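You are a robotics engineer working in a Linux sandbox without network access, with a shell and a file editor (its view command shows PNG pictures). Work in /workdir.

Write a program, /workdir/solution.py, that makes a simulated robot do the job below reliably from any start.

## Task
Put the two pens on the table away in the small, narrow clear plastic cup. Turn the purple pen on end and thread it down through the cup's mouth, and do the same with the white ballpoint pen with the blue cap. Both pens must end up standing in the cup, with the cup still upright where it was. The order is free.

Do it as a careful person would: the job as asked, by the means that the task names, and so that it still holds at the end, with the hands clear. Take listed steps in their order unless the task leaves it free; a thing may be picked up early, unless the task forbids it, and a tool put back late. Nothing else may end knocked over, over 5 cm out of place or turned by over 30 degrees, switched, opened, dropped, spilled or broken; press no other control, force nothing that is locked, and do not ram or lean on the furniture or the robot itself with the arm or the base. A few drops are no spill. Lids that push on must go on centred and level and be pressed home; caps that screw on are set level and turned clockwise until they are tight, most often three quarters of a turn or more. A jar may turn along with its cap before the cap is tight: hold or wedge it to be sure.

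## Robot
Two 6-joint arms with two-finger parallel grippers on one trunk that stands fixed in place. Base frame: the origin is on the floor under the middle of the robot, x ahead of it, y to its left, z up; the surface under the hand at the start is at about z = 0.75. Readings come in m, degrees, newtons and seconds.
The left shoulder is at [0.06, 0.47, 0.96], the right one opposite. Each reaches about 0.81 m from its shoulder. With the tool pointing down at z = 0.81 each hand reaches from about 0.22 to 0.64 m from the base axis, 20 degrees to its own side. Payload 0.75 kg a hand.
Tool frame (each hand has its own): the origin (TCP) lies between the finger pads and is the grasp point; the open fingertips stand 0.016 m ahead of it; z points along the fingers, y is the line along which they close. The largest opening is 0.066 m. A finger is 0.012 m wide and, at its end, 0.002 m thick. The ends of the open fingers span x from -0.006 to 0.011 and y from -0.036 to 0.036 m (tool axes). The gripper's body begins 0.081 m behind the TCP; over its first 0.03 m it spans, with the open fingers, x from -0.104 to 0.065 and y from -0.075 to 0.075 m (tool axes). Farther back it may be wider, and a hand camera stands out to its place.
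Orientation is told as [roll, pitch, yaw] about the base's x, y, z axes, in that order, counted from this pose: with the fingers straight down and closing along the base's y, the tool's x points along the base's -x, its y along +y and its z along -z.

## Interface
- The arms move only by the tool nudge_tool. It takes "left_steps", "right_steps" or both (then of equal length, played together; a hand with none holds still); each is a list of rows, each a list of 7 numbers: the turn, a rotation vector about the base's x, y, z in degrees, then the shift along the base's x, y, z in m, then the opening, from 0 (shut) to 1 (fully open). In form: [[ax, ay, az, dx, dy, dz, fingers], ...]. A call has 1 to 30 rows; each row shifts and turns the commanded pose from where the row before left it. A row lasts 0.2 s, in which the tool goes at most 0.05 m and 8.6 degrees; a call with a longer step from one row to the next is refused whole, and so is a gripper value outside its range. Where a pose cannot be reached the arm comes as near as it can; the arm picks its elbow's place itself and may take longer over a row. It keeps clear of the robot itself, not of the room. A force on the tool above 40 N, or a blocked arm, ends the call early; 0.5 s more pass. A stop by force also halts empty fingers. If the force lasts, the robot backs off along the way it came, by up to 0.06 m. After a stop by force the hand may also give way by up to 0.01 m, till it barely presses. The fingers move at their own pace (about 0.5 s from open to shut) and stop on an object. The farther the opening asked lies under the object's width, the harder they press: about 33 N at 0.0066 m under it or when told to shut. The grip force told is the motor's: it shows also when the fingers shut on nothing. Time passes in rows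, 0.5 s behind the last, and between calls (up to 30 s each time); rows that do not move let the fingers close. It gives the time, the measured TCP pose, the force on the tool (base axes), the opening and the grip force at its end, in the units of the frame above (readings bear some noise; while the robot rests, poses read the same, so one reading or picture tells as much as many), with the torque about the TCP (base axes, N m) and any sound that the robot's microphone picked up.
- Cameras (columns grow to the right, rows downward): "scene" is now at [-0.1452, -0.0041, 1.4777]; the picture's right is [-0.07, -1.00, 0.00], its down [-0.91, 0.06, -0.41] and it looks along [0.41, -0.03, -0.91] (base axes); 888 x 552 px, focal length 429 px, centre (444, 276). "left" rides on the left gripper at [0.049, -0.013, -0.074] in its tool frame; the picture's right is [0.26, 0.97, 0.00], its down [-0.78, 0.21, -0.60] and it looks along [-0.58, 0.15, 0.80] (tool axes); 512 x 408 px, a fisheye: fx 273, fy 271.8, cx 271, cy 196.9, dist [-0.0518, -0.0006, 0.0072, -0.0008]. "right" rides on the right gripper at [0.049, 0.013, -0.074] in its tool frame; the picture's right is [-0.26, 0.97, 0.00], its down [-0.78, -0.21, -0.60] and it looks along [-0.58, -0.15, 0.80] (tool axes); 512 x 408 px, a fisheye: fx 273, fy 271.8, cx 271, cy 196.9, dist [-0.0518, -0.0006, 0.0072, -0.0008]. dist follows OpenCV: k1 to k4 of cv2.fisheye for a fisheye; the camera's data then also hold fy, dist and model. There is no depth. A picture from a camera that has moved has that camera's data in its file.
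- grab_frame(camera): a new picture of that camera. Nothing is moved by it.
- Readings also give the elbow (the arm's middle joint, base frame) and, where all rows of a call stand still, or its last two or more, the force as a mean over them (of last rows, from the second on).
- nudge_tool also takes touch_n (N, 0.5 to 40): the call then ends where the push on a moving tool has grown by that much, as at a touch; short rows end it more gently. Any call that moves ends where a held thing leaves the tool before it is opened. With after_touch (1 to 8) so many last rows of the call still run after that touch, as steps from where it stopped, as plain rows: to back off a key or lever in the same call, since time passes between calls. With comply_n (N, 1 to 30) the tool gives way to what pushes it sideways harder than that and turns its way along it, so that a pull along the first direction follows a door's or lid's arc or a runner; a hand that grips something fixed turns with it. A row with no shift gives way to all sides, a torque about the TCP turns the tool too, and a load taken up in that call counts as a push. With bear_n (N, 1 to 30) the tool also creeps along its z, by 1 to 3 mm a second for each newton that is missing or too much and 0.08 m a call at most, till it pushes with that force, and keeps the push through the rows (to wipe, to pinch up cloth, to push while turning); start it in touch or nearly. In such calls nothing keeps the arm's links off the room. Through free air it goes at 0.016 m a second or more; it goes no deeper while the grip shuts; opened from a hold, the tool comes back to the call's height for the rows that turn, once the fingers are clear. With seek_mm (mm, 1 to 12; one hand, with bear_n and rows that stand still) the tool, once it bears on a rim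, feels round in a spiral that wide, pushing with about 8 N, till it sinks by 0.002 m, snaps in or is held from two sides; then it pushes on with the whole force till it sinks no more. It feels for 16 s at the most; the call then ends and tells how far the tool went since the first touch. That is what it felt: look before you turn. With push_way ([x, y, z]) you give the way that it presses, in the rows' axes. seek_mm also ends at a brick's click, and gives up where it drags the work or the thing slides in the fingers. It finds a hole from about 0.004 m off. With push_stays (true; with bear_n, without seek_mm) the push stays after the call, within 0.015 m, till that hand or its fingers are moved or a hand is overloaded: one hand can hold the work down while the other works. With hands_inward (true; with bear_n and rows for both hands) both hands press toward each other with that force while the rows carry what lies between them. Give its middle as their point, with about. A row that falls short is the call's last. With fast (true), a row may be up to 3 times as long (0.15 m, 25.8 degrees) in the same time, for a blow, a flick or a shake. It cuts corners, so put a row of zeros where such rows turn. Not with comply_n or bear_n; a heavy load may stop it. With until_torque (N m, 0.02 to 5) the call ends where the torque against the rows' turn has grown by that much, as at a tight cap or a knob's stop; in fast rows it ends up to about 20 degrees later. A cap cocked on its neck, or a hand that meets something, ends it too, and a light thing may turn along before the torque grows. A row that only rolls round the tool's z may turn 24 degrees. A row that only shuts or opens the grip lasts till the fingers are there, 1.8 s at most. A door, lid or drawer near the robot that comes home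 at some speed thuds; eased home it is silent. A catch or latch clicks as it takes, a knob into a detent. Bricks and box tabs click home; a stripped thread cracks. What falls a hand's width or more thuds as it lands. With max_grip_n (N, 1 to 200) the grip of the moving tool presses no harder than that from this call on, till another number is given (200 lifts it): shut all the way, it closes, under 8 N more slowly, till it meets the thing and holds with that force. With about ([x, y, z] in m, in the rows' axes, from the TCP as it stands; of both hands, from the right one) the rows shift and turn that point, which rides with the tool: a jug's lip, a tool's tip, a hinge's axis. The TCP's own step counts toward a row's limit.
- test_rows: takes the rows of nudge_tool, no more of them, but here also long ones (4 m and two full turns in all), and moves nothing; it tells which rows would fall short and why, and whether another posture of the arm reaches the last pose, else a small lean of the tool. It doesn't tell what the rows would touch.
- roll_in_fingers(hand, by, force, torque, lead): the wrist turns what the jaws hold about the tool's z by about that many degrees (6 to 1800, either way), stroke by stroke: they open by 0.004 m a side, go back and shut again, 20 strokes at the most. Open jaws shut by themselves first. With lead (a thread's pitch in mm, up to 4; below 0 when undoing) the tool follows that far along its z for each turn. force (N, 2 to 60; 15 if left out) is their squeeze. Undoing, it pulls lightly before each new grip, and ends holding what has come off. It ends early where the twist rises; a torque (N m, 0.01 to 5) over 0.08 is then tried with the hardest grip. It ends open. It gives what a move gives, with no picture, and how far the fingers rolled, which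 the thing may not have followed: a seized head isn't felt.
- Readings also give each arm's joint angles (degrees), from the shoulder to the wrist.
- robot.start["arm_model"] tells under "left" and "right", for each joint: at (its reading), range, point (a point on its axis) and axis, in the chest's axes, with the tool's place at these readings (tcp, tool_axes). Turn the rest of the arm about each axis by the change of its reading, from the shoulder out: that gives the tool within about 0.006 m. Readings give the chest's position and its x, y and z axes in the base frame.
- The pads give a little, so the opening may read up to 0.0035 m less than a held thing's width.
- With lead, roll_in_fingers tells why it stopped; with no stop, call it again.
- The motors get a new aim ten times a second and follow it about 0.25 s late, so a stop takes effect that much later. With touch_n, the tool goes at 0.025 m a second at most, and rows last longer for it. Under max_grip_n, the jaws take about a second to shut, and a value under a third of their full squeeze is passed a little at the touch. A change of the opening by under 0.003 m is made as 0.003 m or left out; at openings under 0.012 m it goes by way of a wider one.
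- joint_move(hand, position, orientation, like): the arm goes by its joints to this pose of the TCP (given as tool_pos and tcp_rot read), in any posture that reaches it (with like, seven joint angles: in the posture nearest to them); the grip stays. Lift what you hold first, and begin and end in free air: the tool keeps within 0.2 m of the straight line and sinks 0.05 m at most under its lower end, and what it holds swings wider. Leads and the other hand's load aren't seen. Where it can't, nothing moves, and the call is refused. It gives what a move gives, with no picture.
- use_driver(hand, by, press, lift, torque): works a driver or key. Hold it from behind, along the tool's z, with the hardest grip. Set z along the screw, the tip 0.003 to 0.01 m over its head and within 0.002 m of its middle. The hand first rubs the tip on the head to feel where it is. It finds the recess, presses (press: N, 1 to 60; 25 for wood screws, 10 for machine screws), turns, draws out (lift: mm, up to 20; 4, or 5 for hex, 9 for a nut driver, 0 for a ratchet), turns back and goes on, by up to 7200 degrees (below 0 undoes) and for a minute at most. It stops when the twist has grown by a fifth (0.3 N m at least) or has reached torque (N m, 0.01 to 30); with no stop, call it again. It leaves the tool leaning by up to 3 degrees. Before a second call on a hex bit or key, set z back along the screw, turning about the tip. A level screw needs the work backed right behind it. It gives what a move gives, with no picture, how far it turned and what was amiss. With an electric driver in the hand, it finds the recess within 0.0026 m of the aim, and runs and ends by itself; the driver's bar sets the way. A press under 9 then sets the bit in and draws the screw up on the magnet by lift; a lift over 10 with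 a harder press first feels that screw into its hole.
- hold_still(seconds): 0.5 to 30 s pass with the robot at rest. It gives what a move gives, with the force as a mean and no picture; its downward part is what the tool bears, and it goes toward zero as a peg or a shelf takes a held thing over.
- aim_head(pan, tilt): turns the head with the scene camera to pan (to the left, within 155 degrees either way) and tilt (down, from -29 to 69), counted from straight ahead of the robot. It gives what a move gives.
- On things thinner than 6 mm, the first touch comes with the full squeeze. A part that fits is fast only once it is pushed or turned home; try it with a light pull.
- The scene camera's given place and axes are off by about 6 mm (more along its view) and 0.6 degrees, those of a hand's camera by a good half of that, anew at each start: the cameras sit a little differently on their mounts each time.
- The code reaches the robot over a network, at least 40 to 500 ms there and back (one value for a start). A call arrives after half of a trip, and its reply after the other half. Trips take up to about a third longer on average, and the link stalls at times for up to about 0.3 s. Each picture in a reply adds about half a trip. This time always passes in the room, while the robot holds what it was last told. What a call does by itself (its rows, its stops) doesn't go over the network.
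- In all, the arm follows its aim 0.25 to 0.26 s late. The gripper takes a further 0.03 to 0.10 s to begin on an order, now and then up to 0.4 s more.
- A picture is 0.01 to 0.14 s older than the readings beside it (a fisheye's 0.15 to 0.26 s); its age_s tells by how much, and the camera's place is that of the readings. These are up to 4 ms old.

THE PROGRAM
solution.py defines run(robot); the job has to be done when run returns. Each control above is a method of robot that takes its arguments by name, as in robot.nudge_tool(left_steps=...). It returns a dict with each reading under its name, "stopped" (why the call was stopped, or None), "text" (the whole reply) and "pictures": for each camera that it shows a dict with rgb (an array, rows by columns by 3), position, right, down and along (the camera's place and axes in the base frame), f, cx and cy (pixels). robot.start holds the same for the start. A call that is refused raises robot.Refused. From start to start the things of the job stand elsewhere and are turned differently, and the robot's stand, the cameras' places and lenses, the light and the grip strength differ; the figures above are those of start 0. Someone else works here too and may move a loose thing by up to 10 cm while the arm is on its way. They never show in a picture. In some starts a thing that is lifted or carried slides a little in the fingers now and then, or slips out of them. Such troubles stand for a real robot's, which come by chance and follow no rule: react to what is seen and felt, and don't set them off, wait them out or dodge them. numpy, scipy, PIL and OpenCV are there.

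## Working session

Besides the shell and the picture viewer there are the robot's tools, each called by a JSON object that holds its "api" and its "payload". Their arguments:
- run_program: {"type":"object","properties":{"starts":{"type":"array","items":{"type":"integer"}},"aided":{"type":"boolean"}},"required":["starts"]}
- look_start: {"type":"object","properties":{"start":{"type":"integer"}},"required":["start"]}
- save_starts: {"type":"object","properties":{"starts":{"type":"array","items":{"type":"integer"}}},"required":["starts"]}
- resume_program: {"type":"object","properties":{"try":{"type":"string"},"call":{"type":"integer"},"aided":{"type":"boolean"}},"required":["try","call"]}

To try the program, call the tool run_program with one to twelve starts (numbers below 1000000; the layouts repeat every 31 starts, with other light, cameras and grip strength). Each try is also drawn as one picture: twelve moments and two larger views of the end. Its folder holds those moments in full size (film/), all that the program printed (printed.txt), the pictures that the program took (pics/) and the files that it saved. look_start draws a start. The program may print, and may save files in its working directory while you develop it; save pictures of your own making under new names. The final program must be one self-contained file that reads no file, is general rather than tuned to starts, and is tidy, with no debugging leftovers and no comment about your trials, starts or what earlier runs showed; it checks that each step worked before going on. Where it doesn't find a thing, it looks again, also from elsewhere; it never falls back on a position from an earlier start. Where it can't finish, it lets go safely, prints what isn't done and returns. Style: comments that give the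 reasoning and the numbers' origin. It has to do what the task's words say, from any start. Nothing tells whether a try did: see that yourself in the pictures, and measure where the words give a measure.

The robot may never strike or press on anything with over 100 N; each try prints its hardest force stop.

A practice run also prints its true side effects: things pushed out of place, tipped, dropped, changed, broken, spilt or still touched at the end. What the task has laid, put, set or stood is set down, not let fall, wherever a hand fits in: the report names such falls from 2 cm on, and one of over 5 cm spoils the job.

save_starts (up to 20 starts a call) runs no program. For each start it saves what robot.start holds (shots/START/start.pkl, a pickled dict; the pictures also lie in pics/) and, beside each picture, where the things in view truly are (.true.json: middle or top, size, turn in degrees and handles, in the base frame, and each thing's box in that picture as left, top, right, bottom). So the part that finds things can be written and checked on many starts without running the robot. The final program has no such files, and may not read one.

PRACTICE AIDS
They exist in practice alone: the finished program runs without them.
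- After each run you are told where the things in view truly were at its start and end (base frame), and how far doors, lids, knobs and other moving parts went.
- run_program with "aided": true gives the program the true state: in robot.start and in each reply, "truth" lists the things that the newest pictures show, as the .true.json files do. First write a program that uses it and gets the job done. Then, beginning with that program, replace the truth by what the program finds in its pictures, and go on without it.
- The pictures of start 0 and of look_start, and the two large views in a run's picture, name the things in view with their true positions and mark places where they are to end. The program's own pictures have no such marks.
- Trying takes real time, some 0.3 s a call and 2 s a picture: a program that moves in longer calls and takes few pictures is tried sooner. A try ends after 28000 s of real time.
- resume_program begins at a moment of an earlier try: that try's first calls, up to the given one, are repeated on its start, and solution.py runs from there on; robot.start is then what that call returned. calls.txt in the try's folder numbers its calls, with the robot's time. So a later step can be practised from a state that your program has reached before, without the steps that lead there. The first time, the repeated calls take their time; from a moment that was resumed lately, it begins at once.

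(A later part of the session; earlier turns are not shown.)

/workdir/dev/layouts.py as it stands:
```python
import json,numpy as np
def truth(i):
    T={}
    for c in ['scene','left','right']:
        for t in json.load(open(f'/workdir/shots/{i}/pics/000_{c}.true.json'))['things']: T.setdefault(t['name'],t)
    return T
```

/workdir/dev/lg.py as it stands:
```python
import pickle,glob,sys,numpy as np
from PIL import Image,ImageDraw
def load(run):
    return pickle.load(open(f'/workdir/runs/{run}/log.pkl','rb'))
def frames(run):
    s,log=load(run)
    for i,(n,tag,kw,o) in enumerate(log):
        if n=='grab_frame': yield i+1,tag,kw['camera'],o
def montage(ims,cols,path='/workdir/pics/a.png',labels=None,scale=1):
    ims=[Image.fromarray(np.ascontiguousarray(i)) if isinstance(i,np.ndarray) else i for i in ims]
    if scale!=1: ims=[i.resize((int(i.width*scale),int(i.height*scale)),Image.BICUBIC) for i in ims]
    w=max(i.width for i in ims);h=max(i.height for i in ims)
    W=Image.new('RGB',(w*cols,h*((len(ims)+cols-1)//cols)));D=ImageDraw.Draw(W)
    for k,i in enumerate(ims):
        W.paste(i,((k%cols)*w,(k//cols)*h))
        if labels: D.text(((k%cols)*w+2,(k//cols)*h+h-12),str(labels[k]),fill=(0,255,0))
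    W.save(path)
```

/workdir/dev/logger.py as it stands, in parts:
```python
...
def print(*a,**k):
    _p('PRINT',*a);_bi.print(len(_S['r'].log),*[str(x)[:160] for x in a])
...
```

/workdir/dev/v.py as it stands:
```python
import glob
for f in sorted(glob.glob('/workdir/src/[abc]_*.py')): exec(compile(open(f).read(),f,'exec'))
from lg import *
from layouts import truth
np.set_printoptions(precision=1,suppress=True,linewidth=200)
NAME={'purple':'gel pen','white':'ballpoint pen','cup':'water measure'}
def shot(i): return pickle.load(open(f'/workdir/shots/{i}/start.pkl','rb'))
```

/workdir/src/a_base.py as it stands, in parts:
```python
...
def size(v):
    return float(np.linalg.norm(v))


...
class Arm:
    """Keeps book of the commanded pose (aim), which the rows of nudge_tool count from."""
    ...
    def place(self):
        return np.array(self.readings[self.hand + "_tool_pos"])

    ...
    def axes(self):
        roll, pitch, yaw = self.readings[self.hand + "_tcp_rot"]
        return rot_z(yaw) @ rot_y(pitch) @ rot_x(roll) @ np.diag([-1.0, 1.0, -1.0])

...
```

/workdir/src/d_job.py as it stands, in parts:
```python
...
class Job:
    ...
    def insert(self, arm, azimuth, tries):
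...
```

{"api": "run_program", "payload": {"starts": [65,67,68,70,71,75,76,77,78,80,81,83], "aided": true}}

```text
start 65: the program ran to its end; ended at 244 s after 157 calls; force stops 0; side effects: none; picture: runs/011_start65/film.png
truly, at the start (base frame, m): gel pen middle [0.397, -0.237, 0.757], turned 134.0 degrees; water measure middle [0.503, -0.042, 0.788], turned 169.0 degrees; ballpoint pen middle [0.452, 0.141, 0.755], turned 118.0 degrees; PAID stamp middle [0.37, 0.3, 0.789], turned -90.0 degrees; ink pad middle [0.54, 0.29, 0.758], turned -90.0 degrees; stapler arm middle [0.68, 0.131, 0.791], turned to -0.0 degrees (shut 0.0, open 9.0); water bill envelope middle [0.42, 0.43, 0.752], turned 96.0 degrees; stapler middle [0.68, 0.13, 0.766], turned 90.0 degrees; calculator TOTAL key middle [0.643, 0.297, 0.768], slid to -0.0 (shut 0.0, open 0.002); calculator TIMES key middle [0.643, 0.329, 0.768], slid to -0.0 (shut 0.0, open 0.002); calculator PLUS key middle [0.67, 0.297, 0.768], slid to -0.0 (shut 0.0, open 0.002)
truly, at the end (base frame, m): gel pen middle [0.502, -0.044, 0.826], turned -125.0 degrees; water measure middle [0.499, -0.039, 0.788], turned 174.0 degrees; ballpoint pen middle [0.506, -0.025, 0.825], turned 28.0 degrees; water bill envelope middle [0.42, 0.43, 0.752], turned 96.0 degrees; junk mail envelope middle [0.43, 0.57, 0.76], turned 94.0 degrees; junk mail envelope middle [0.43, 0.57, 0.756], turned 91.0 degrees; PAID stamp middle [0.37, 0.3, 0.789], turned -90.0 degrees; junk mail envelope middle [0.43, 0.57, 0.752], turned 88.0 degrees; junk mail envelope middle [0.43, 0.7, 0.76], turned 94.0 degrees; junk mail envelope middle [0.43, 0.7, 0.756], turned 91.0 degrees; junk mail envelope middle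 [0.43, 0.7, 0.752], turned 88.0 degrees; ink pad middle [0.54, 0.29, 0.758], turned -90.0 degrees; orange middle [0.603, -0.325, 0.788]; calculator 0 key middle [0.643, 0.393, 0.768], slid to -0.0 (shut 0.0, open 0.002); calculator 00 key middle [0.643, 0.361, 0.768], slid to -0.0 (shut 0.0, open 0.002); calculator TIMES key middle [0.643, 0.329, 0.768], slid to -0.0 (shut 0.0, open 0.002)
truly, parts that move: stapler arm turns from 0 (shut) to 9 (open) degrees: -0 at the start, -0 to -0 on the way, -0 at the end; calculator TOTAL key slides from 0 (shut) to 2 (open) mm: -0 at the start, -0 to -0 on the way, -0 at the end; calculator TIMES key slides from 0 (shut) to 2 (open) mm: -0 at the start, -0 to -0 on the way, -0 at the end; calculator PLUS key slides from 0 (shut) to 2 (open) mm: -0 at the start, -0 to -0 on the way, -0 at the end; calculator 0 key slides from 0 (shut) to 2 (open) mm: -0 at the start, -0 to -0 on the way, -0 at the end; calculator 00 key slides from 0 (shut) to 2 (open) mm: -0 at the start, -0 to -0 on the way, -0 at the end; calculator 1 key slides from 0 (shut) to 2 (open) mm: -0 at the start, -0 to -0 on the way, -0 at the end; calculator 3 key slides from 0 (shut) to 2 (open) mm: -0 at the start, -0 to -0 on the way, -0 at the end
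19 Starting this step anew: right arm: the pen has slipped out
42 Starting this step anew: right arm: the pen has slipped out
157 The purple pen stands in the cup.
157 The white pen stands in the cup.

start 67: the program ran to its end; ended at 242 s after 120 calls; force stops 0; side effects: none; picture: runs/011_start67/film.png
truly, at the start (base frame, m): gel pen middle [0.475, -0.003, 0.757], turned 153.0 degrees; water measure middle [0.569, 0.004, 0.788], turned -7.0 degrees; ballpoint pen middle [0.404, 0.211, 0.755], turned -98.0 degrees; PAID stamp middle [0.32, 0.35, 0.789], turned -90.0 degrees; ink pad middle [0.49, 0.34, 0.758], turned -90.0 degrees; orange middle [0.553, -0.275, 0.788]; apple middle [0.6, -0.203, 0.788], turned 90.0 degrees; calculator TOTAL key middle [0.593, 0.347, 0.768], slid to -0.0 (shut 0.0, open 0.002); calculator TIMES key middle [0.593, 0.379, 0.768], slid to -0.0 (shut 0.0, open 0.002); water bill envelope middle [0.37, 0.48, 0.752], turned 96.0 degrees; stapler arm middle [0.63, 0.181, 0.791], turned to -0.0 degrees (shut 0.0, open 9.0); fruit bowl middle [0.6, -0.25, 0.786], turned 90.0 degrees; calculator PLUS key middle [0.62, 0.347, 0.768], slid to -0.0 (shut 0.0, open 0.002); calculator 00 key middle [0.593, 0.411, 0.768], slid to -0.0 (shut 0.0, open 0.002); calculator 3 key middle [0.62, 0.379, 0.768], slid to -0.0 (shut 0.0, open 0.002); calculator 0 key middle [0.593, 0.443, 0.768], slid to -0.0 (shut 0.0, open 0.002)
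truly, at the end (base frame, m): gel pen middle [0.573, -0.002, 0.826], turned -25.0 degrees; water measure middle [0.569, 0.004, 0.788], turned -7.0 degrees; ballpoint pen middle [0.568, 0.019, 0.827], turned 25.0 degrees; PAID stamp middle [0.32, 0.35, 0.789], turned -90.0 degrees; water bill envelope middle [0.37, 0.48, 0.752], turned 96.0 degrees; junk mail envelope middle [0.38, 0.62, 0.76], turned 94.0 degrees; junk mail envelope middle [0.38, 0.62, 0.756], turned 91.0 degrees; junk mail envelope middle [0.38, 0.62, 0.752], turned 88.0 degrees; ink pad middle [0.49, 0.34, 0.758], turned -90.0 degrees; calculator 0 key middle [0.593, 0.443, 0.768], slid to -0.0 (shut 0.0, open 0.002); calculator 00 key middle [0.593, 0.411, 0.768], slid to -0.0 (shut 0.0, open 0.002); calculator TIMES key middle [0.593, 0.379, 0.768], slid to -0.0 (shut 0.0, open 0.002); orange middle [0.553, -0.275, 0.788]; calculator TOTAL key middle [0.593, 0.347, 0.768], slid to -0.0 (shut 0.0, open 0.002); calculator 1 key middle [0.62, 0.443, 0.768], slid to -0.0 (shut 0.0, open 0.002); junk mail envelope middle [0.38, 0.75, 0.76], turned 94.0 degrees
truly, parts that move: calculator TOTAL key slides from 0 (shut) to 2 (open) mm: -0 at the start, -0 to -0 on the way, -0 at the end; calculator TIMES key slides from 0 (shut) to 2 (open) mm: -0 at the start, -0 to -0 on the way, -0 at the end; stapler arm turns from 0 (shut) to 9 (open) degrees: -0 at the start, -0 to -0 on the way, -0 at the end; calculator PLUS key slides from 0 (shut) to 2 (open) mm: -0 at the start, -0 to -0 on the way, -0 at the end; calculator 00 key slides from 0 (shut) to 2 (open) mm: -0 at the start, -0 to -0 on the way, -0 at the end; calculator 3 key slides from 0 (shut) to 2 (open) mm: -0 at the start, -0 to -0 on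 the way, -0 at the end; calculator 0 key slides from 0 (shut) to 2 (open) mm: -0 at the start, -0 to -0 on the way, -0 at the end; calculator 1 key slides from 0 (shut) to 2 (open) mm: -0 at the start, -0 to -0 on the way, -0 at the end
120 The purple pen stands in the cup.
120 The white pen stands in the cup.

start 68: the program ran to its end; ended at 203 s after 118 calls; force stops 0; side effects: none; picture: runs/011_start68/film.png
truly, at the start (base frame, m): gel pen middle [0.479, -0.088, 0.757], turned -78.0 degrees; water measure middle [0.591, 0.002, 0.788], turned -32.0 degrees; ballpoint pen middle [0.35, 0.033, 0.755], turned 51.0 degrees; PAID stamp middle [0.37, 0.25, 0.789], turned -90.0 degrees; ink pad middle [0.54, 0.24, 0.758], turned -90.0 degrees; water bill envelope middle [0.42, 0.38, 0.752], turned 96.0 degrees; stapler arm middle [0.68, 0.081, 0.791], turned to -0.0 degrees (shut 0.0, open 9.0); calculator TOTAL key middle [0.643, 0.247, 0.768], slid to -0.0 (shut 0.0, open 0.002); stapler middle [0.68, 0.08, 0.766], turned 90.0 degrees; calculator TIMES key middle [0.643, 0.279, 0.768], slid to -0.0 (shut 0.0, open 0.002); calculator PLUS key middle [0.67, 0.247, 0.768], slid to -0.0 (shut 0.0, open 0.002); calculator 00 key middle [0.643, 0.311, 0.768], slid to -0.0 (shut 0.0, open 0.002); apple middle [0.65, -0.303, 0.788], turned 90.0 degrees; orange middle [0.603, -0.375, 0.788]
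truly, at the end (base frame, m): gel pen middle [0.596, 0.007, 0.826], turned 153.0 degrees; water measure middle [0.591, 0.002, 0.788], turned -32.0 degrees; ballpoint pen middle [0.586, -0.003, 0.826], turned 154.0 degrees; junk mail envelope middle [0.43, 0.52, 0.76], turned 94.0 degrees; junk mail envelope middle [0.43, 0.52, 0.756], turned 91.0 degrees; junk mail envelope middle [0.43, 0.52, 0.752], turned 88.0 degrees; water bill envelope middle [0.42, 0.38, 0.752], turned 96.0 degrees; PAID stamp middle [0.37, 0.25, 0.789], turned -90.0 degrees; junk mail envelope middle [0.43, 0.65, 0.76], turned 94.0 degrees; junk mail envelope middle [0.43, 0.65, 0.756], turned 91.0 degrees; junk mail envelope middle [0.43, 0.65, 0.752], turned 88.0 degrees; orange middle [0.603, -0.375, 0.788]; ink pad middle [0.54, 0.24, 0.758], turned -90.0 degrees; fruit bowl middle [0.65, -0.35, 0.786], turned 90.0 degrees; calculator 0 key middle [0.643, 0.343, 0.768], slid to -0.0 (shut 0.0, open 0.002); apple middle [0.65, -0.303, 0.788], turned 90.0 degrees
truly, parts that move: stapler arm turns from 0 (shut) to 9 (open) degrees: -0 at the start, -0 to -0 on the way, -0 at the end; calculator TOTAL key slides from 0 (shut) to 2 (open) mm: -0 at the start, -0 to -0 on the way, -0 at the end; calculator TIMES key slides from 0 (shut) to 2 (open) mm: -0 at the start, -0 to -0 on the way, -0 at the end; calculator PLUS key slides from 0 (shut) to 2 (open) mm: -0 at the start, -0 to -0 on the way, -0 at the end; calculator 00 key slides from 0 (shut) to 2 (open) mm: -0 at the start, -0 to -0 on the way, -0 at the end; calculator 0 key slides from 0 (shut) to 2 (open) mm: -0 at the start, -0 to -0 on the way, -0 at the end; calculator 1 key slides from 0 (shut) to 2 (open) mm: -0 at the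 start, -0 to -0 on the way, -0 at the end; calculator 3 key slides from 0 (shut) to 2 (open) mm: -0 at the start, -0 to -0 on the way, -0 at the end
118 The purple pen stands in the cup.
118 The white pen stands in the cup.

start 70: the program ran to its end; ended at 184 s after 121 calls; force stops 0; side effects: none; picture: runs/011_start70/film.png
truly, at the start (base frame, m): gel pen middle [0.454, -0.129, 0.757], turned 104.0 degrees; water measure middle [0.336, 0.103, 0.788], turned -78.0 degrees; ballpoint pen middle [0.396, -0.002, 0.755], turned -67.0 degrees; orange middle [0.553, -0.325, 0.788]; apple middle [0.6, -0.253, 0.788], turned 90.0 degrees; fruit bowl middle [0.6, -0.3, 0.786], turned 90.0 degrees; PAID stamp middle [0.32, 0.3, 0.789], turned -90.0 degrees; apple middle [0.641, -0.323, 0.788], turned -170.0 degrees; ink pad middle [0.49, 0.29, 0.758], turned -90.0 degrees
truly, at the end (base frame, m): gel pen middle [0.34, 0.101, 0.826], turned 0.0 degrees; water measure middle [0.336, 0.103, 0.788], turned -78.0 degrees; ballpoint pen middle [0.338, 0.118, 0.827], turned 179.0 degrees; water bill envelope middle [0.37, 0.43, 0.752], turned 96.0 degrees; junk mail envelope middle [0.38, 0.57, 0.76], turned 94.0 degrees; junk mail envelope middle [0.38, 0.57, 0.756], turned 91.0 degrees; junk mail envelope middle [0.38, 0.57, 0.752], turned 88.0 degrees; PAID stamp middle [0.32, 0.3, 0.789], turned -90.0 degrees; orange middle [0.553, -0.325, 0.788]; ink pad middle [0.49, 0.29, 0.758], turned -90.0 degrees; junk mail envelope middle [0.38, 0.7, 0.76], turned 94.0 degrees; junk mail envelope middle [0.38, 0.7, 0.756], turned 91.0 degrees; junk mail envelope middle [0.38, 0.7, 0.752], turned 88.0 degrees; calculator 0 key middle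 [0.593, 0.393, 0.768], slid to -0.0 (shut 0.0, open 0.002); calculator 00 key middle [0.593, 0.361, 0.768], slid to -0.0 (shut 0.0, open 0.002); calculator TIMES key middle [0.593, 0.329, 0.768], slid to -0.0 (shut 0.0, open 0.002)
truly, parts that move: calculator 0 key slides from 0 (shut) to 2 (open) mm: -0 at the start, -0 to -0 on the way, -0 at the end; calculator 00 key slides from 0 (shut) to 2 (open) mm: -0 at the start, -0 to -0 on the way, -0 at the end; calculator TIMES key slides from 0 (shut) to 2 (open) mm: -0 at the start, -0 to -0 on the way, -0 at the end; stapler arm turns from 0 (shut) to 9 (open) degrees: -0 at the start, -0 to -0 on the way, -0 at the end; calculator 1 key slides from 0 (shut) to 2 (open) mm: -0 at the start, -0 to -0 on the way, -0 at the end; calculator TOTAL key slides from 0 (shut) to 2 (open) mm: -0 at the start, -0 to -0 on the way, -0 at the end; calculator PLUS key slides from 0 (shut) to 2 (open) mm: -0 at the start, -0 to -0 on the way, -0 at the end; calculator 3 key slides from 0 (shut) to 2 (open) mm: -0 at the start, -0 to -0 on the way, -0 at the end
121 The purple pen stands in the cup.
121 The white pen stands in the cup.

start 71: the program ran to its end; ended at 218 s after 134 calls; force stops 0; side effects: none; picture: runs/011_start71/film.png
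truly, at the start (base frame, m): gel pen middle [0.559, -0.208, 0.757], turned 40.0 degrees; water measure middle [0.579, 0.028, 0.788], turned 176.0 degrees; ballpoint pen middle [0.426, 0.24, 0.755], turned 51.0 degrees; PAID stamp middle [0.47, 0.35, 0.789], turned -90.0 degrees; ink pad middle [0.64, 0.34, 0.758], turned -90.0 degrees
truly, at the end (base frame, m): gel pen middle [0.581, 0.022, 0.826], turned -21.0 degrees; water measure middle [0.579, 0.028, 0.788], turned 176.0 degrees; ballpoint pen middle [0.579, 0.036, 0.826], turned 29.0 degrees; PAID stamp middle [0.47, 0.35, 0.789], turned -90.0 degrees; water bill envelope middle [0.52, 0.48, 0.752], turned 96.0 degrees; junk mail envelope middle [0.53, 0.62, 0.76], turned 94.0 degrees; junk mail envelope middle [0.53, 0.62, 0.756], turned 91.0 degrees; junk mail envelope middle [0.53, 0.62, 0.752], turned 88.0 degrees; ink pad middle [0.64, 0.34, 0.758], turned -90.0 degrees; junk mail envelope middle [0.53, 0.75, 0.76], turned 94.0 degrees; junk mail envelope middle [0.53, 0.75, 0.756], turned 91.0 degrees; junk mail envelope middle [0.53, 0.75, 0.752], turned 88.0 degrees
truly, parts that move: stapler arm turns from 0 (shut) to 9 (open) degrees: -0 at the start, -0 to -0 on the way, -0 at the end; calculator TOTAL key slides from 0 (shut) to 2 (open) mm: -0 at the start, -0 to -0 on the way, -0 at the end; calculator TIMES key slides from 0 (shut) to 2 (open) mm: -0 at the start, -0 to -0 on the way, -0 at the end; calculator PLUS key slides from 0 (shut) to 2 (open) mm: -0 at the start, -0 to -0 on the way, -0 at the end; calculator 00 key slides from 0 (shut) to 2 (open) mm: -0 at the start, -0 to -0 on the way, -0 at the end; calculator 3 key slides from 0 (shut) to 2 (open) mm: -0 at the start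, -0 to -0 on the way, -0 at the end; calculator MINUS key slides from 0 (shut) to 2 (open) mm: -0 at the start, -0 to -0 on the way, -0 at the end; calculator 0 key slides from 0 (shut) to 2 (open) mm: -0 at the start, -0 to -0 on the way, -0 at the end
134 The purple pen stands in the cup.
134 The white pen stands in the cup.

start 75: the program ran to its end; ended at 188 s after 122 calls; force stops 0; side effects: none; picture: runs/011_start75/film.png
truly, at the start (base frame, m): gel pen middle [0.348, -0.048, 0.757], turned -157.0 degrees; water measure middle [0.532, -0.05, 0.788], turned 48.0 degrees; ballpoint pen middle [0.45, 0.129, 0.755], turned -76.0 degrees; PAID stamp middle [0.32, 0.3, 0.789], turned -90.0 degrees; ink pad middle [0.49, 0.29, 0.758], turned -90.0 degrees; stapler arm middle [0.63, 0.131, 0.791], turned to -0.0 degrees (shut 0.0, open 9.0); water bill envelope middle [0.37, 0.43, 0.752], turned 96.0 degrees; calculator TOTAL key middle [0.593, 0.297, 0.768], slid to -0.0 (shut 0.0, open 0.002); stapler middle [0.63, 0.13, 0.766], turned 90.0 degrees; calculator TIMES key middle [0.593, 0.329, 0.768], slid to -0.0 (shut 0.0, open 0.002); calculator PLUS key middle [0.62, 0.297, 0.768], slid to -0.0 (shut 0.0, open 0.002); calculator 00 key middle [0.593, 0.361, 0.768], slid to -0.0 (shut 0.0, open 0.002); calculator 3 key middle [0.62, 0.329, 0.768], slid to -0.0 (shut 0.0, open 0.002); calculator MINUS key middle [0.647, 0.297, 0.768], slid to -0.0 (shut 0.0, open 0.002); calculator 2 key middle [0.62, 0.361, 0.768], slid to -0.0 (shut 0.0, open 0.002); calculator 0 key middle [0.593, 0.393, 0.768], slid to -0.0 (shut 0.0, open 0.002)
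truly, at the end (base frame, m): gel pen middle [0.532, -0.055, 0.826], turned -38.0 degrees; water measure middle [0.532, -0.05, 0.788], turned 48.0 degrees; ballpoint pen middle [0.538, -0.042, 0.826], turned 5.0 degrees; water bill envelope middle [0.37, 0.43, 0.752], turned 96.0 degrees; junk mail envelope middle [0.38, 0.57, 0.76], turned 94.0 degrees; junk mail envelope middle [0.38, 0.57, 0.756], turned 91.0 degrees; junk mail envelope middle [0.38, 0.57, 0.752], turned 88.0 degrees; PAID stamp middle [0.32, 0.3, 0.789], turned -90.0 degrees; ink pad middle [0.49, 0.29, 0.758], turned -90.0 degrees; junk mail envelope middle [0.38, 0.7, 0.76], turned 94.0 degrees; junk mail envelope middle [0.38, 0.7, 0.756], turned 91.0 degrees; orange middle [0.553, -0.325, 0.788]; junk mail envelope middle [0.38, 0.7, 0.752], turned 88.0 degrees; calculator 0 key middle [0.593, 0.393, 0.768], slid to -0.0 (shut 0.0, open 0.002); calculator 00 key middle [0.593, 0.361, 0.768], slid to -0.0 (shut 0.0, open 0.002); calculator TIMES key middle [0.593, 0.329, 0.768], slid to -0.0 (shut 0.0, open 0.002)
truly, parts that move: stapler arm turns from 0 (shut) to 9 (open) degrees: -0 at the start, -0 to -0 on the way, -0 at the end; calculator TOTAL key slides from 0 (shut) to 2 (open) mm: -0 at the start, -0 to -0 on the way, -0 at the end; calculator TIMES key slides from 0 (shut) to 2 (open) mm: -0 at the start, -0 to -0 on the way, -0 at the end; calculator PLUS key slides from 0 (shut) to 2 (open) mm: -0 at the start, -0 to -0 on the way, -0 at the end; calculator 00 key slides from 0 (shut) to 2 (open) mm: -0 at the start, -0 to -0 on the way, -0 at the end; calculator 3 key slides from 0 (shut) to 2 (open) mm: -0 at the start, -0 to -0 on the way, -0 at the end; calculator MINUS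 key slides from 0 (shut) to 2 (open) mm: -0 at the start, -0 to -0 on the way, -0 at the end; calculator 2 key slides from 0 (shut) to 2 (open) mm: -0 at the start, -0 to -0 on the way, -0 at the end
122 The purple pen stands in the cup.
122 The white pen stands in the cup.

start 76: the program ran to its end; ended at 200 s after 129 calls; force stops 0; side effects: none; picture: runs/011_start76/film.png
truly, at the start (base frame, m): gel pen middle [0.318, -0.077, 0.757], turned 26.0 degrees; water measure middle [0.447, -0.078, 0.788], turned 34.0 degrees; ballpoint pen middle [0.331, 0.15, 0.755], turned 79.0 degrees; PAID stamp middle [0.32, 0.25, 0.789], turned -90.0 degrees; apple middle [0.6, -0.303, 0.788], turned 90.0 degrees; orange middle [0.553, -0.375, 0.788]; fruit bowl middle [0.6, -0.35, 0.786], turned 90.0 degrees; ink pad middle [0.49, 0.24, 0.758], turned -90.0 degrees; apple middle [0.641, -0.373, 0.788], turned -170.0 degrees; water bill envelope middle [0.37, 0.38, 0.752], turned 96.0 degrees; calculator TOTAL key middle [0.593, 0.247, 0.768], slid to -0.0 (shut 0.0, open 0.002); stapler arm middle [0.63, 0.082, 0.791], turned to -0.0 degrees (shut 0.0, open 9.0); calculator TIMES key middle [0.593, 0.279, 0.768], slid to -0.0 (shut 0.0, open 0.002); calculator 00 key middle [0.593, 0.311, 0.768], slid to -0.0 (shut 0.0, open 0.002); calculator PLUS key middle [0.62, 0.247, 0.768], slid to -0.0 (shut 0.0, open 0.002); calculator 3 key middle [0.62, 0.279, 0.768], slid to -0.0 (shut 0.0, open 0.002)
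truly, at the end (base frame, m): gel pen middle [0.45, -0.085, 0.826], turned -5.0 degrees; water measure middle [0.447, -0.078, 0.788], turned 34.0 degrees; ballpoint pen middle [0.446, -0.072, 0.826], turned -22.0 degrees; junk mail envelope middle [0.38, 0.52, 0.76], turned 94.0 degrees; junk mail envelope middle [0.38, 0.52, 0.756], turned 91.0 degrees; junk mail envelope middle [0.38, 0.52, 0.752], turned 88.0 degrees; water bill envelope middle [0.37, 0.38, 0.752], turned 96.0 degrees; junk mail envelope middle [0.38, 0.65, 0.76], turned 94.0 degrees; junk mail envelope middle [0.38, 0.65, 0.756], turned 91.0 degrees; junk mail envelope middle [0.38, 0.65, 0.752], turned 88.0 degrees; PAID stamp middle [0.32, 0.25, 0.789], turned -90.0 degrees; orange middle [0.553, -0.375, 0.788]; ink pad middle [0.49, 0.24, 0.758], turned -90.0 degrees; fruit bowl middle [0.6, -0.35, 0.786], turned 90.0 degrees; calculator 0 key middle [0.593, 0.343, 0.768], slid to -0.0 (shut 0.0, open 0.002); apple middle [0.6, -0.303, 0.788], turned 90.0 degrees
truly, parts that move: calculator TOTAL key slides from 0 (shut) to 2 (open) mm: -0 at the start, -0 to -0 on the way, -0 at the end; stapler arm turns from 0 (shut) to 9 (open) degrees: -0 at the start, -0 to -0 on the way, -0 at the end; calculator TIMES key slides from 0 (shut) to 2 (open) mm: -0 at the start, -0 to -0 on the way, -0 at the end; calculator 00 key slides from 0 (shut) to 2 (open) mm: -0 at the start, -0 to -0 on the way, -0 at the end; calculator PLUS key slides from 0 (shut) to 2 (open) mm: -0 at the start, -0 to -0 on the way, -0 at the end; calculator 3 key slides from 0 (shut) to 2 (open) mm: -0 at the start, -0 to -0 on the way, -0 at the end; calculator 0 key slides from 0 (shut) to 2 (open) mm: -0 at the start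, -0 to -0 on the way, -0 at the end; calculator MINUS key slides from 0 (shut) to 2 (open) mm: -0 at the start, -0 to -0 on the way, -0 at the end
129 The purple pen stands in the cup.
129 The white pen stands in the cup.

start 77: the program ran to its end; ended at 238 s after 151 calls; force stops 0; side effects: none; picture: runs/011_start77/film.png
truly, at the start (base frame, m): gel pen middle [0.415, -0.146, 0.757], turned -140.0 degrees; water measure middle [0.569, -0.033, 0.788], turned 57.0 degrees; ballpoint pen middle [0.399, 0.09, 0.755], turned 84.0 degrees; PAID stamp middle [0.37, 0.3, 0.789], turned -90.0 degrees; orange middle [0.603, -0.325, 0.788]; apple middle [0.65, -0.253, 0.788], turned 90.0 degrees; fruit bowl middle [0.65, -0.3, 0.786], turned 90.0 degrees; ink pad middle [0.54, 0.29, 0.758], turned -90.0 degrees; apple middle [0.691, -0.324, 0.788], turned -170.0 degrees
truly, at the end (base frame, m): gel pen middle [0.572, -0.039, 0.826], turned 155.0 degrees; water measure middle [0.569, -0.033, 0.788], turned 57.0 degrees; ballpoint pen middle [0.572, -0.024, 0.826], turned -157.0 degrees; water bill envelope middle [0.42, 0.43, 0.752], turned 96.0 degrees; PAID stamp middle [0.37, 0.3, 0.789], turned -90.0 degrees; junk mail envelope middle [0.43, 0.57, 0.76], turned 94.0 degrees; junk mail envelope middle [0.43, 0.57, 0.756], turned 91.0 degrees; junk mail envelope middle [0.43, 0.57, 0.752], turned 88.0 degrees; junk mail envelope middle [0.43, 0.7, 0.76], turned 94.0 degrees; junk mail envelope middle [0.43, 0.7, 0.756], turned 91.0 degrees; junk mail envelope middle [0.43, 0.7, 0.752], turned 88.0 degrees; ink pad middle [0.54, 0.29, 0.758], turned -90.0 degrees; orange middle [0.603, -0.325, 0.788]; calculator 0 key middle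 [0.643, 0.393, 0.768], slid to -0.0 (shut 0.0, open 0.002); calculator 00 key middle [0.643, 0.361, 0.768], slid to -0.0 (shut 0.0, open 0.002); calculator TIMES key middle [0.643, 0.329, 0.768], slid to -0.0 (shut 0.0, open 0.002)
truly, parts that move: calculator 0 key slides from 0 (shut) to 2 (open) mm: -0 at the start, -0 to -0 on the way, -0 at the end; calculator 00 key slides from 0 (shut) to 2 (open) mm: -0 at the start, -0 to -0 on the way, -0 at the end; calculator TIMES key slides from 0 (shut) to 2 (open) mm: -0 at the start, -0 to -0 on the way, -0 at the end; stapler arm turns from 0 (shut) to 9 (open) degrees: -0 at the start, -0 to -0 on the way, -0 at the end; calculator TOTAL key slides from 0 (shut) to 2 (open) mm: -0 at the start, -0 to -0 on the way, -0 at the end; calculator PLUS key slides from 0 (shut) to 2 (open) mm: -0 at the start, -0 to -0 on the way, -0 at the end; calculator 3 key slides from 0 (shut) to 2 (open) mm: -0 at the start, -0 to -0 on the way, -0 at the end; calculator MINUS key slides from 0 (shut) to 2 (open) mm: -0 at the start, -0 to -0 on the way, -0 at the end
48 Starting this step anew: the white pen is held up on its way down
151 The purple pen stands in the cup.
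151 The white pen stands in the cup.

start 78: the program ran to its end; ended at 365 s after 195 calls; force stops 0; side effects: none; picture: runs/011_start78/film.png
truly, at the start (base frame, m): gel pen middle [0.361, -0.077, 0.757], turned -53.0 degrees; water measure middle [0.585, 0.049, 0.788], turned -44.0 degrees; ballpoint pen middle [0.357, 0.165, 0.755], turned 114.0 degrees; PAID stamp middle [0.37, 0.45, 0.789], turned -90.0 degrees; ink pad middle [0.54, 0.44, 0.758], turned -90.0 degrees; stapler arm middle [0.68, 0.282, 0.791], turned to -0.0 degrees (shut 0.0, open 9.0); stapler middle [0.68, 0.28, 0.766], turned 90.0 degrees; orange middle [0.603, -0.175, 0.788]
truly, at the end (base frame, m): gel pen middle [0.589, 0.044, 0.826], turned 139.0 degrees; water measure middle [0.585, 0.049, 0.788], turned -44.0 degrees; ballpoint pen middle [0.589, 0.058, 0.826], turned -3.0 degrees; PAID stamp middle [0.37, 0.45, 0.789], turned -90.0 degrees; water bill envelope middle [0.42, 0.58, 0.752], turned 96.0 degrees; ink pad middle [0.54, 0.44, 0.758], turned -90.0 degrees; junk mail envelope middle [0.43, 0.72, 0.76], turned 94.0 degrees; junk mail envelope middle [0.43, 0.72, 0.756], turned 91.0 degrees; junk mail envelope middle [0.43, 0.72, 0.752], turned 88.0 degrees; calculator TIMES key middle [0.643, 0.479, 0.768], slid to -0.0 (shut 0.0, open 0.002); calculator TOTAL key middle [0.643, 0.447, 0.768], slid to -0.0 (shut 0.0, open 0.002); calculator 00 key middle [0.643, 0.511, 0.768], slid to -0.0 (shut 0.0, open 0.002); calculator 0 key middle [0.643, 0.543, 0.768], slid to -0.0 (shut 0.0, open 0.002); calculator 3 key middle [0.67, 0.479, 0.768], slid to -0.0 (shut 0.0, open 0.002); calculator PLUS key middle [0.67, 0.447, 0.768],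 slid to -0.0 (shut 0.0, open 0.002); calculator 2 key middle [0.67, 0.511, 0.768], slid to -0.0 (shut 0.0, open 0.002)
truly, parts that move: stapler arm turns from 0 (shut) to 9 (open) degrees: -0 at the start, -0 to -0 on the way, -0 at the end; calculator TIMES key slides from 0 (shut) to 2 (open) mm: -0 at the start, -0 to -0 on the way, -0 at the end; calculator TOTAL key slides from 0 (shut) to 2 (open) mm: -0 at the start, -0 to -0 on the way, -0 at the end; calculator 00 key slides from 0 (shut) to 2 (open) mm: -0 at the start, -0 to -0 on the way, -0 at the end; calculator 0 key slides from 0 (shut) to 2 (open) mm: -0 at the start, -0 to -0 on the way, -0 at the end; calculator 3 key slides from 0 (shut) to 2 (open) mm: -0 at the start, -0 to -0 on the way, -0 at the end; calculator PLUS key slides from 0 (shut) to 2 (open) mm: -0 at the start, -0 to -0 on the way, -0 at the end; calculator 2 key slides from 0 (shut) to 2 (open) mm: -0 at the start, -0 to -0 on the way, -0 at the end
22 Starting this step anew: right arm: the pen has slipped out
33 Starting this step anew: the purple pen no longer lies where it was
56 Starting this step anew: right arm: the pen has slipped out
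133 Starting this step anew: right arm: the pen has slipped out
195 The purple pen stands in the cup.
195 The white pen stands in the cup.

start 80: the program ran to its end; ended at 192 s after 133 calls; force stops 0; side effects: none; picture: runs/011_start80/film.png
truly, at the start (base frame, m): gel pen middle [0.392, -0.211, 0.757], turned 66.0 degrees; water measure middle [0.497, -0.019, 0.788], turned 23.0 degrees; ballpoint pen middle [0.408, 0.012, 0.755], turned 19.0 degrees; PAID stamp middle [0.37, 0.25, 0.789], turned -90.0 degrees; ink pad middle [0.54, 0.24, 0.758], turned -90.0 degrees; orange middle [0.603, -0.375, 0.788]; apple middle [0.65, -0.303, 0.788], turned 90.0 degrees; water bill envelope middle [0.42, 0.38, 0.752], turned 96.0 degrees; stapler arm middle [0.68, 0.081, 0.791], turned to -0.0 degrees (shut 0.0, open 9.0); fruit bowl middle [0.65, -0.35, 0.786], turned 90.0 degrees; calculator TOTAL key middle [0.643, 0.247, 0.768], slid to -0.0 (shut 0.0, open 0.002); stapler middle [0.68, 0.08, 0.766], turned 90.0 degrees; calculator TIMES key middle [0.643, 0.279, 0.768], slid to -0.0 (shut 0.0, open 0.002); calculator PLUS key middle [0.67, 0.247, 0.768], slid to -0.0 (shut 0.0, open 0.002); apple middle [0.691, -0.374, 0.788], turned -170.0 degrees; calculator 00 key middle [0.643, 0.311, 0.768], slid to -0.0 (shut 0.0, open 0.002)
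truly, at the end (base frame, m): gel pen middle [0.501, -0.027, 0.826], turned -8.0 degrees; water measure middle [0.497, -0.019, 0.788], turned 23.0 degrees; ballpoint pen middle [0.494, -0.004, 0.826], turned -162.0 degrees; junk mail envelope middle [0.43, 0.52, 0.76], turned 94.0 degrees; junk mail envelope middle [0.43, 0.52, 0.756], turned 91.0 degrees; junk mail envelope middle [0.43, 0.52, 0.752], turned 88.0 degrees; water bill envelope middle [0.42, 0.38, 0.752], turned 96.0 degrees; PAID stamp middle [0.37, 0.25, 0.789], turned -90.0 degrees; junk mail envelope middle [0.43, 0.65, 0.76], turned 94.0 degrees; junk mail envelope middle [0.43, 0.65, 0.756], turned 91.0 degrees; junk mail envelope middle [0.43, 0.65, 0.752], turned 88.0 degrees; orange middle [0.603, -0.375, 0.788]; ink pad middle [0.54, 0.24, 0.758], turned -90.0 degrees; fruit bowl middle [0.65, -0.35, 0.786], turned 90.0 degrees; calculator 0 key middle [0.643, 0.343, 0.768], slid to -0.0 (shut 0.0, open 0.002); apple middle [0.65, -0.303, 0.788], turned 90.0 degrees
truly, parts that move: stapler arm turns from 0 (shut) to 9 (open) degrees: -0 at the start, -0 to -0 on the way, -0 at the end; calculator TOTAL key slides from 0 (shut) to 2 (open) mm: -0 at the start, -0 to -0 on the way, -0 at the end; calculator TIMES key slides from 0 (shut) to 2 (open) mm: -0 at the start, -0 to -0 on the way, -0 at the end; calculator PLUS key slides from 0 (shut) to 2 (open) mm: -0 at the start, -0 to -0 on the way, -0 at the end; calculator 00 key slides from 0 (shut) to 2 (open) mm: -0 at the start, -0 to -0 on the way, -0 at the end; calculator 0 key slides from 0 (shut) to 2 (open) mm: -0 at the start, -0 to -0 on the way, -0 at the end; calculator 3 key slides from 0 (shut) to 2 (open) mm: -0 at the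 start, -0 to -0 on the way, -0 at the end; calculator MINUS key slides from 0 (shut) to 2 (open) mm: -0 at the start, -0 to -0 on the way, -0 at the end
133 The purple pen stands in the cup.
133 The white pen stands in the cup.

start 81: the program ran to its end; ended at 396 s after 263 calls; force stops 0; side effects: none; picture: runs/011_start81/film.png
truly, at the start (base frame, m): gel pen middle [0.339, -0.15, 0.757], turned 115.0 degrees; water measure middle [0.391, 0.02, 0.788], turned 106.0 degrees; ballpoint pen middle [0.34, 0.146, 0.755], turned -36.0 degrees; orange middle [0.553, -0.275, 0.788]; apple middle [0.6, -0.203, 0.788], turned 90.0 degrees; fruit bowl middle [0.6, -0.25, 0.786], turned 90.0 degrees; PAID stamp middle [0.32, 0.35, 0.789], turned -90.0 degrees; apple middle [0.641, -0.274, 0.788], turned -170.0 degrees
truly, at the end (base frame, m): gel pen middle [0.394, 0.012, 0.826], turned -32.0 degrees; water measure middle [0.391, 0.02, 0.788], turned 106.0 degrees; ballpoint pen middle [0.396, 0.035, 0.826], turned -87.0 degrees; PAID stamp middle [0.32, 0.35, 0.789], turned -90.0 degrees; water bill envelope middle [0.37, 0.48, 0.752], turned 96.0 degrees; junk mail envelope middle [0.38, 0.62, 0.76], turned 94.0 degrees; junk mail envelope middle [0.38, 0.62, 0.756], turned 91.0 degrees; junk mail envelope middle [0.38, 0.62, 0.752], turned 88.0 degrees; ink pad middle [0.49, 0.34, 0.758], turned -90.0 degrees; calculator 0 key middle [0.593, 0.443, 0.768], slid to -0.0 (shut 0.0, open 0.002); calculator 00 key middle [0.593, 0.411, 0.768], slid to -0.0 (shut 0.0, open 0.002); orange middle [0.553, -0.275, 0.788]; calculator TIMES key middle [0.593, 0.379, 0.768], slid to -0.0 (shut 0.0, open 0.002); calculator TOTAL key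 middle [0.593, 0.347, 0.768], slid to -0.0 (shut 0.0, open 0.002); calculator 1 key middle [0.62, 0.443, 0.768], slid to -0.0 (shut 0.0, open 0.002); calculator 2 key middle [0.62, 0.411, 0.768], slid to -0.0 (shut 0.0, open 0.002)
truly, parts that move: calculator 0 key slides from 0 (shut) to 2 (open) mm: -0 at the start, -0 to -0 on the way, -0 at the end; calculator 00 key slides from 0 (shut) to 2 (open) mm: -0 at the start, -0 to -0 on the way, -0 at the end; calculator TIMES key slides from 0 (shut) to 2 (open) mm: -0 at the start, -0 to -0 on the way, -0 at the end; calculator TOTAL key slides from 0 (shut) to 2 (open) mm: -0 at the start, -0 to -0 on the way, -0 at the end; calculator 1 key slides from 0 (shut) to 2 (open) mm: -0 at the start, -0 to -0 on the way, -0 at the end; calculator 2 key slides from 0 (shut) to 2 (open) mm: -0 at the start, -0 to -0 on the way, -0 at the end; stapler arm turns from 0 (shut) to 9 (open) degrees: -0 at the start, -0 to -0 on the way, -0 at the end; calculator PLUS key slides from 0 (shut) to 2 (open) mm: -0 at the start, -0 to -0 on the way, -0 at the end
20 Starting this step anew: right arm: the pen has slipped out
41 Starting this step anew: left arm: the pen has slipped out
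125 Starting this step anew: left arm: the pen has slipped out
152 Starting this step anew: left arm: the pen has slipped out
209 Starting this step anew: the white pen does not come to rest over the mouth
263 The purple pen stands in the cup.
263 The white pen stands in the cup.

start 83: the program ran to its end; ended at 209 s after 119 calls; force stops 0; side effects: none; picture: runs/011_start83/film.png
truly, at the start (base frame, m): gel pen middle [0.344, -0.147, 0.757], turned 127.0 degrees; water measure middle [0.544, 0.076, 0.788], turned -54.0 degrees; ballpoint pen middle [0.352, 0.037, 0.755], turned -6.0 degrees; PAID stamp middle [0.37, 0.3, 0.789], turned -90.0 degrees; ink pad middle [0.54, 0.29, 0.758], turned -90.0 degrees; water bill envelope middle [0.42, 0.43, 0.752], turned 96.0 degrees; stapler arm middle [0.68, 0.131, 0.791], turned to -0.0 degrees (shut 0.0, open 9.0)
truly, at the end (base frame, m): gel pen middle [0.545, 0.082, 0.826], turned 159.0 degrees; water measure middle [0.544, 0.076, 0.788], turned -54.0 degrees; ballpoint pen middle [0.544, 0.068, 0.826], turned 158.0 degrees; water bill envelope middle [0.42, 0.43, 0.752], turned 96.0 degrees; PAID stamp middle [0.37, 0.3, 0.789], turned -90.0 degrees; junk mail envelope middle [0.43, 0.57, 0.76], turned 94.0 degrees; junk mail envelope middle [0.43, 0.57, 0.756], turned 91.0 degrees; junk mail envelope middle [0.43, 0.57, 0.752], turned 88.0 degrees; junk mail envelope middle [0.43, 0.7, 0.76], turned 94.0 degrees; junk mail envelope middle [0.43, 0.7, 0.756], turned 91.0 degrees; junk mail envelope middle [0.43, 0.7, 0.752], turned 88.0 degrees; ink pad middle [0.54, 0.29, 0.758], turned -90.0 degrees; orange middle [0.603, -0.325, 0.788]; calculator 0 key middle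 [0.643, 0.393, 0.768], slid to -0.0 (shut 0.0, open 0.002); calculator 00 key middle [0.643, 0.361, 0.768], slid to -0.0 (shut 0.0, open 0.002); calculator TIMES key middle [0.643, 0.329, 0.768], slid to -0.0 (shut 0.0, open 0.002)
truly, parts that move: stapler arm turns from 0 (shut) to 9 (open) degrees: -0 at the start, -0 to -0 on the way, -0 at the end; calculator 0 key slides from 0 (shut) to 2 (open) mm: -0 at the start, -0 to -0 on the way, -0 at the end; calculator 00 key slides from 0 (shut) to 2 (open) mm: -0 at the start, -0 to -0 on the way, -0 at the end; calculator TIMES key slides from 0 (shut) to 2 (open) mm: -0 at the start, -0 to -0 on the way, -0 at the end; calculator 1 key slides from 0 (shut) to 2 (open) mm: -0 at the start, -0 to -0 on the way, -0 at the end; calculator TOTAL key slides from 0 (shut) to 2 (open) mm: -0 at the start, -0 to -0 on the way, -0 at the end; calculator PLUS key slides from 0 (shut) to 2 (open) mm: -0 at the start, -0 to -0 on the way, -0 at the end; calculator 3 key slides from 0 (shut) to 2 (open) mm: -0 at the start, -0 to -0 on the way, -0 at the end
119 The purple pen stands in the cup.
119 The white pen stands in the cup.
```

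```bash
cd /workdir; cat > dev/picks.py <<'E'
"""picks.py RUN...: one line for each grasp."""
import sys;sys.path.insert(0,'/workdir/dev')
exec(open('/workdir/dev/v.py').read())
for run in sys.argv[1:]:
    s,log=load(run);R=dict(s)
    for i,(n,tag,kw,o) in enumerate(log):
        R.update(o)
        if tag.endswith('pick/fingers'):
            h='left' if 'left_steps' in kw else 'right';a=Arm(None,h,R);o2=log[i+1][3]
            pens=[t for t in o.get('truth') or [] if 'pen' in t['name'] and 'centre' in t]
            txt=''
            if pens:
                t=min(pens,key=lambda t:size(a.place-t['centre']));t2=[x for x in o2['truth'] if x['name']==t['name']]
                txt=f"{t['name'][:3]} in tool {a.axes.T@(t['centre']-a.place)*1e3} tilt {t['tilt']}"+(f" then {(np.array(t2[0]['centre'])-t['centre'])*1e3} {t2[0]['tilt']}" if t2 and 'centre' in t2[0] else '')
            print(run[9:],i+1,h[0],'z %.1f Fz %.0f gap %.1f grip %.0f'%(a.place[2]*1e3,log[i-2][3][h+'_force'][2],a.gap*1e3,o[h+'_gripper_force']),txt,(o2.get('stopped') or '')[8:17],o2.get(h+'_gripper_force'))
E
python3 dev/picks.py $(cd runs; ls -d 011_*) | sed 's/  */ /g'
```

```text
65 18 r z 765.5 Fz 12 gap 15.5 grip 21 gel in tool [55.2 -1.4 18.6] tilt 1 then [3. 9. 0.] 0 in row 7 0.1
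65 41 r z 765.6 Fz 14 gap 15.8 grip 20 gel in tool [63.8 0.9 18.9] tilt 0 then [ 35. -15. 0.] 60 in row 8 0.1
65 62 r z 765.7 Fz 16 gap 15.5 grip 21 gel in tool [58.9 0.9 18.9] tilt 61 then [ 0. 4. 101.] 62 19.9
65 117 l z 767.0 Fz 12 gap 9.2 grip 21 bal in tool [50.4 0.4 21.4] tilt 0 then [ 5. -2. 99.] 1 21.3
67 21 r z 764.1 Fz 11 gap 15.5 grip 21 gel in tool [64.1 -1.7 18.5] tilt 0 then [ 1. 3. 101.] 0 21.7
67 80 l z 766.2 Fz 24 gap 9.2 grip 22 bal in tool [45.9 -6.8 19.3] tilt 0 then [ 1. -10. 103.] 1 21.3
68 20 r z 767.2 Fz 12 gap 15.5 grip 20 gel in tool [57.3 6.4 20.6] tilt 0 then [ 2. 1. 98.] 1 18.8
68 75 r z 766.8 Fz 11 gap 9.2 grip 22 bal in tool [46.8 -0.5 20.3] tilt 1 then [ 2. 2. 97.] 0 21.8
70 22 r z 765.2 Fz 15 gap 9.4 grip 21 bal in tool [49.8 -1.3 19.5] tilt 0 then [-4. 3. 94.] 1 21.3
70 77 r z 766.0 Fz 19 gap 15.5 grip 21 gel in tool [54.7 0. 18.3] tilt 1 then [-2. 0. 98.] 0 19.9
71 21 r z 767.5 Fz 13 gap 15.6 grip 20 gel in tool [53.9 2.8 20.6] tilt 2 then [ 1. 1. 96.] 1 20.0
71 77 l z 764.6 Fz 15 gap 9.3 grip 19 bal in tool [53.1 -0.7 18.9] tilt 1 then [-1. -6. 98.] 1 19.6
75 21 l z 766.4 Fz 14 gap 9.2 grip 22 bal in tool [55.5 3.5 21.7] tilt 0 then [ 1. -1. 98.] 0 21.4
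75 77 r z 764.2 Fz 14 gap 15.5 grip 21 gel in tool [58.6 4.6 17.8] tilt 0 then [ 4. 2. 99.] 19 19.0
76 20 r z 765.4 Fz 14 gap 15.4 grip 20 gel in tool [67.5 -4.2 20.6] tilt 0 then [-1. 3. 99.] 1 20.1
76 76 l z 765.2 Fz 20 gap 9.5 grip 20 bal in tool [49. 3. 19.] tilt 0 then [ 4. 3. 96.] 1 19.6
77 21 l z 765.5 Fz 15 gap 9.3 grip 20 bal in tool [51.5 -9.9 19.6] tilt 0 then [ 0. -6. 98.] 1 20.5
77 109 r z 766.8 Fz 15 gap 15.6 grip 20 gel in tool [48.4 -4.1 18.5] tilt 1 then [ 1. 1. 98.] 1 20.1
78 21 r z 768.4 Fz 15 gap 15.6 grip 20 gel in tool [56.7 8.2 22. ] tilt 0 then [-2. -5. 0.] 0 in row 6 15.1
78 55 r z 766.7 Fz 14 gap 15.6 grip 20 gel in tool [63. -7.2 14.9] tilt 0 then [15. 13. 0.] 0 in row 8 25.8
78 77 l z 765.8 Fz 15 gap 9.1 grip 20 bal in tool [54.7 1.5 20.3] tilt 1 then [ 2. 0. 99.] 0 19.8
78 132 r z 768.7 Fz 15 gap 15.6 grip 20 gel in tool [56.4 8.6 22.4] tilt 0 then [-3. -3. 0.] 0 in row 6 11.8
78 153 r z 769.5 Fz 14 gap 15.6 grip 20 gel in tool [57.6 10.6 31. ] tilt 0 then [ 0. 5. 102.] 0 19.8
80 21 r z 765.9 Fz 18 gap 15.6 grip 20 gel in tool [53.6 2.8 18.3] tilt 1 then [ 2. 3. 101.] 2 19.7
80 78 l z 764.3 Fz 14 gap 9.2 grip 22 bal in tool [51. -2.3 27.4] tilt 1 then [-3. -2. 94.] 1 21.5
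81 19 r z 769.1 Fz 14 gap 15.7 grip 20 gel in tool [54. 2.1 22.1] tilt 1 then [16. -1. 0.] 60 in row 8 24.0
81 40 l z 765.6 Fz 14 gap 9.2 grip 21 bal in tool [ 48. -19.1 19.2] tilt 0 then [-30. 13. 0.] 60 in row 7 17.2
81 61 r z 767.6 Fz 19 gap 15.7 grip 20 gel in tool [55.1 -1.8 20.8] tilt 59 then [ 3. -1. 102.] 49 19.5
81 124 l z 760.8 Fz 16 gap 9.2 grip 22 bal in tool [ 57.5 -11.5 16.1] tilt 60 then [0. 6. 0.] 60 in row 7 25.7
81 151 l z 760.8 Fz 21 gap 9.2 grip 21 bal in tool [ 56.8 -10.9 15.9] tilt 60 then [1. 7. 0.] 60 in row 8 16.3
81 176 l z 761.1 Fz 18 gap 9.2 grip 21 bal in tool [ 57.2 -10.9 16.4] tilt 61 then [ -2. -3. 105.] 62 20.3
83 21 r z 765.8 Fz 12 gap 15.8 grip 20 gel in tool [57.9 0.8 18.9] tilt 0 then [ 1. 2. 98.] 1 19.4
83 77 r z 765.3 Fz 15 gap 9.3 grip 20 bal in tool [55.9 -3.1 20.2] tilt 0 then [ 6. 2. 96.] 1 20.8
```

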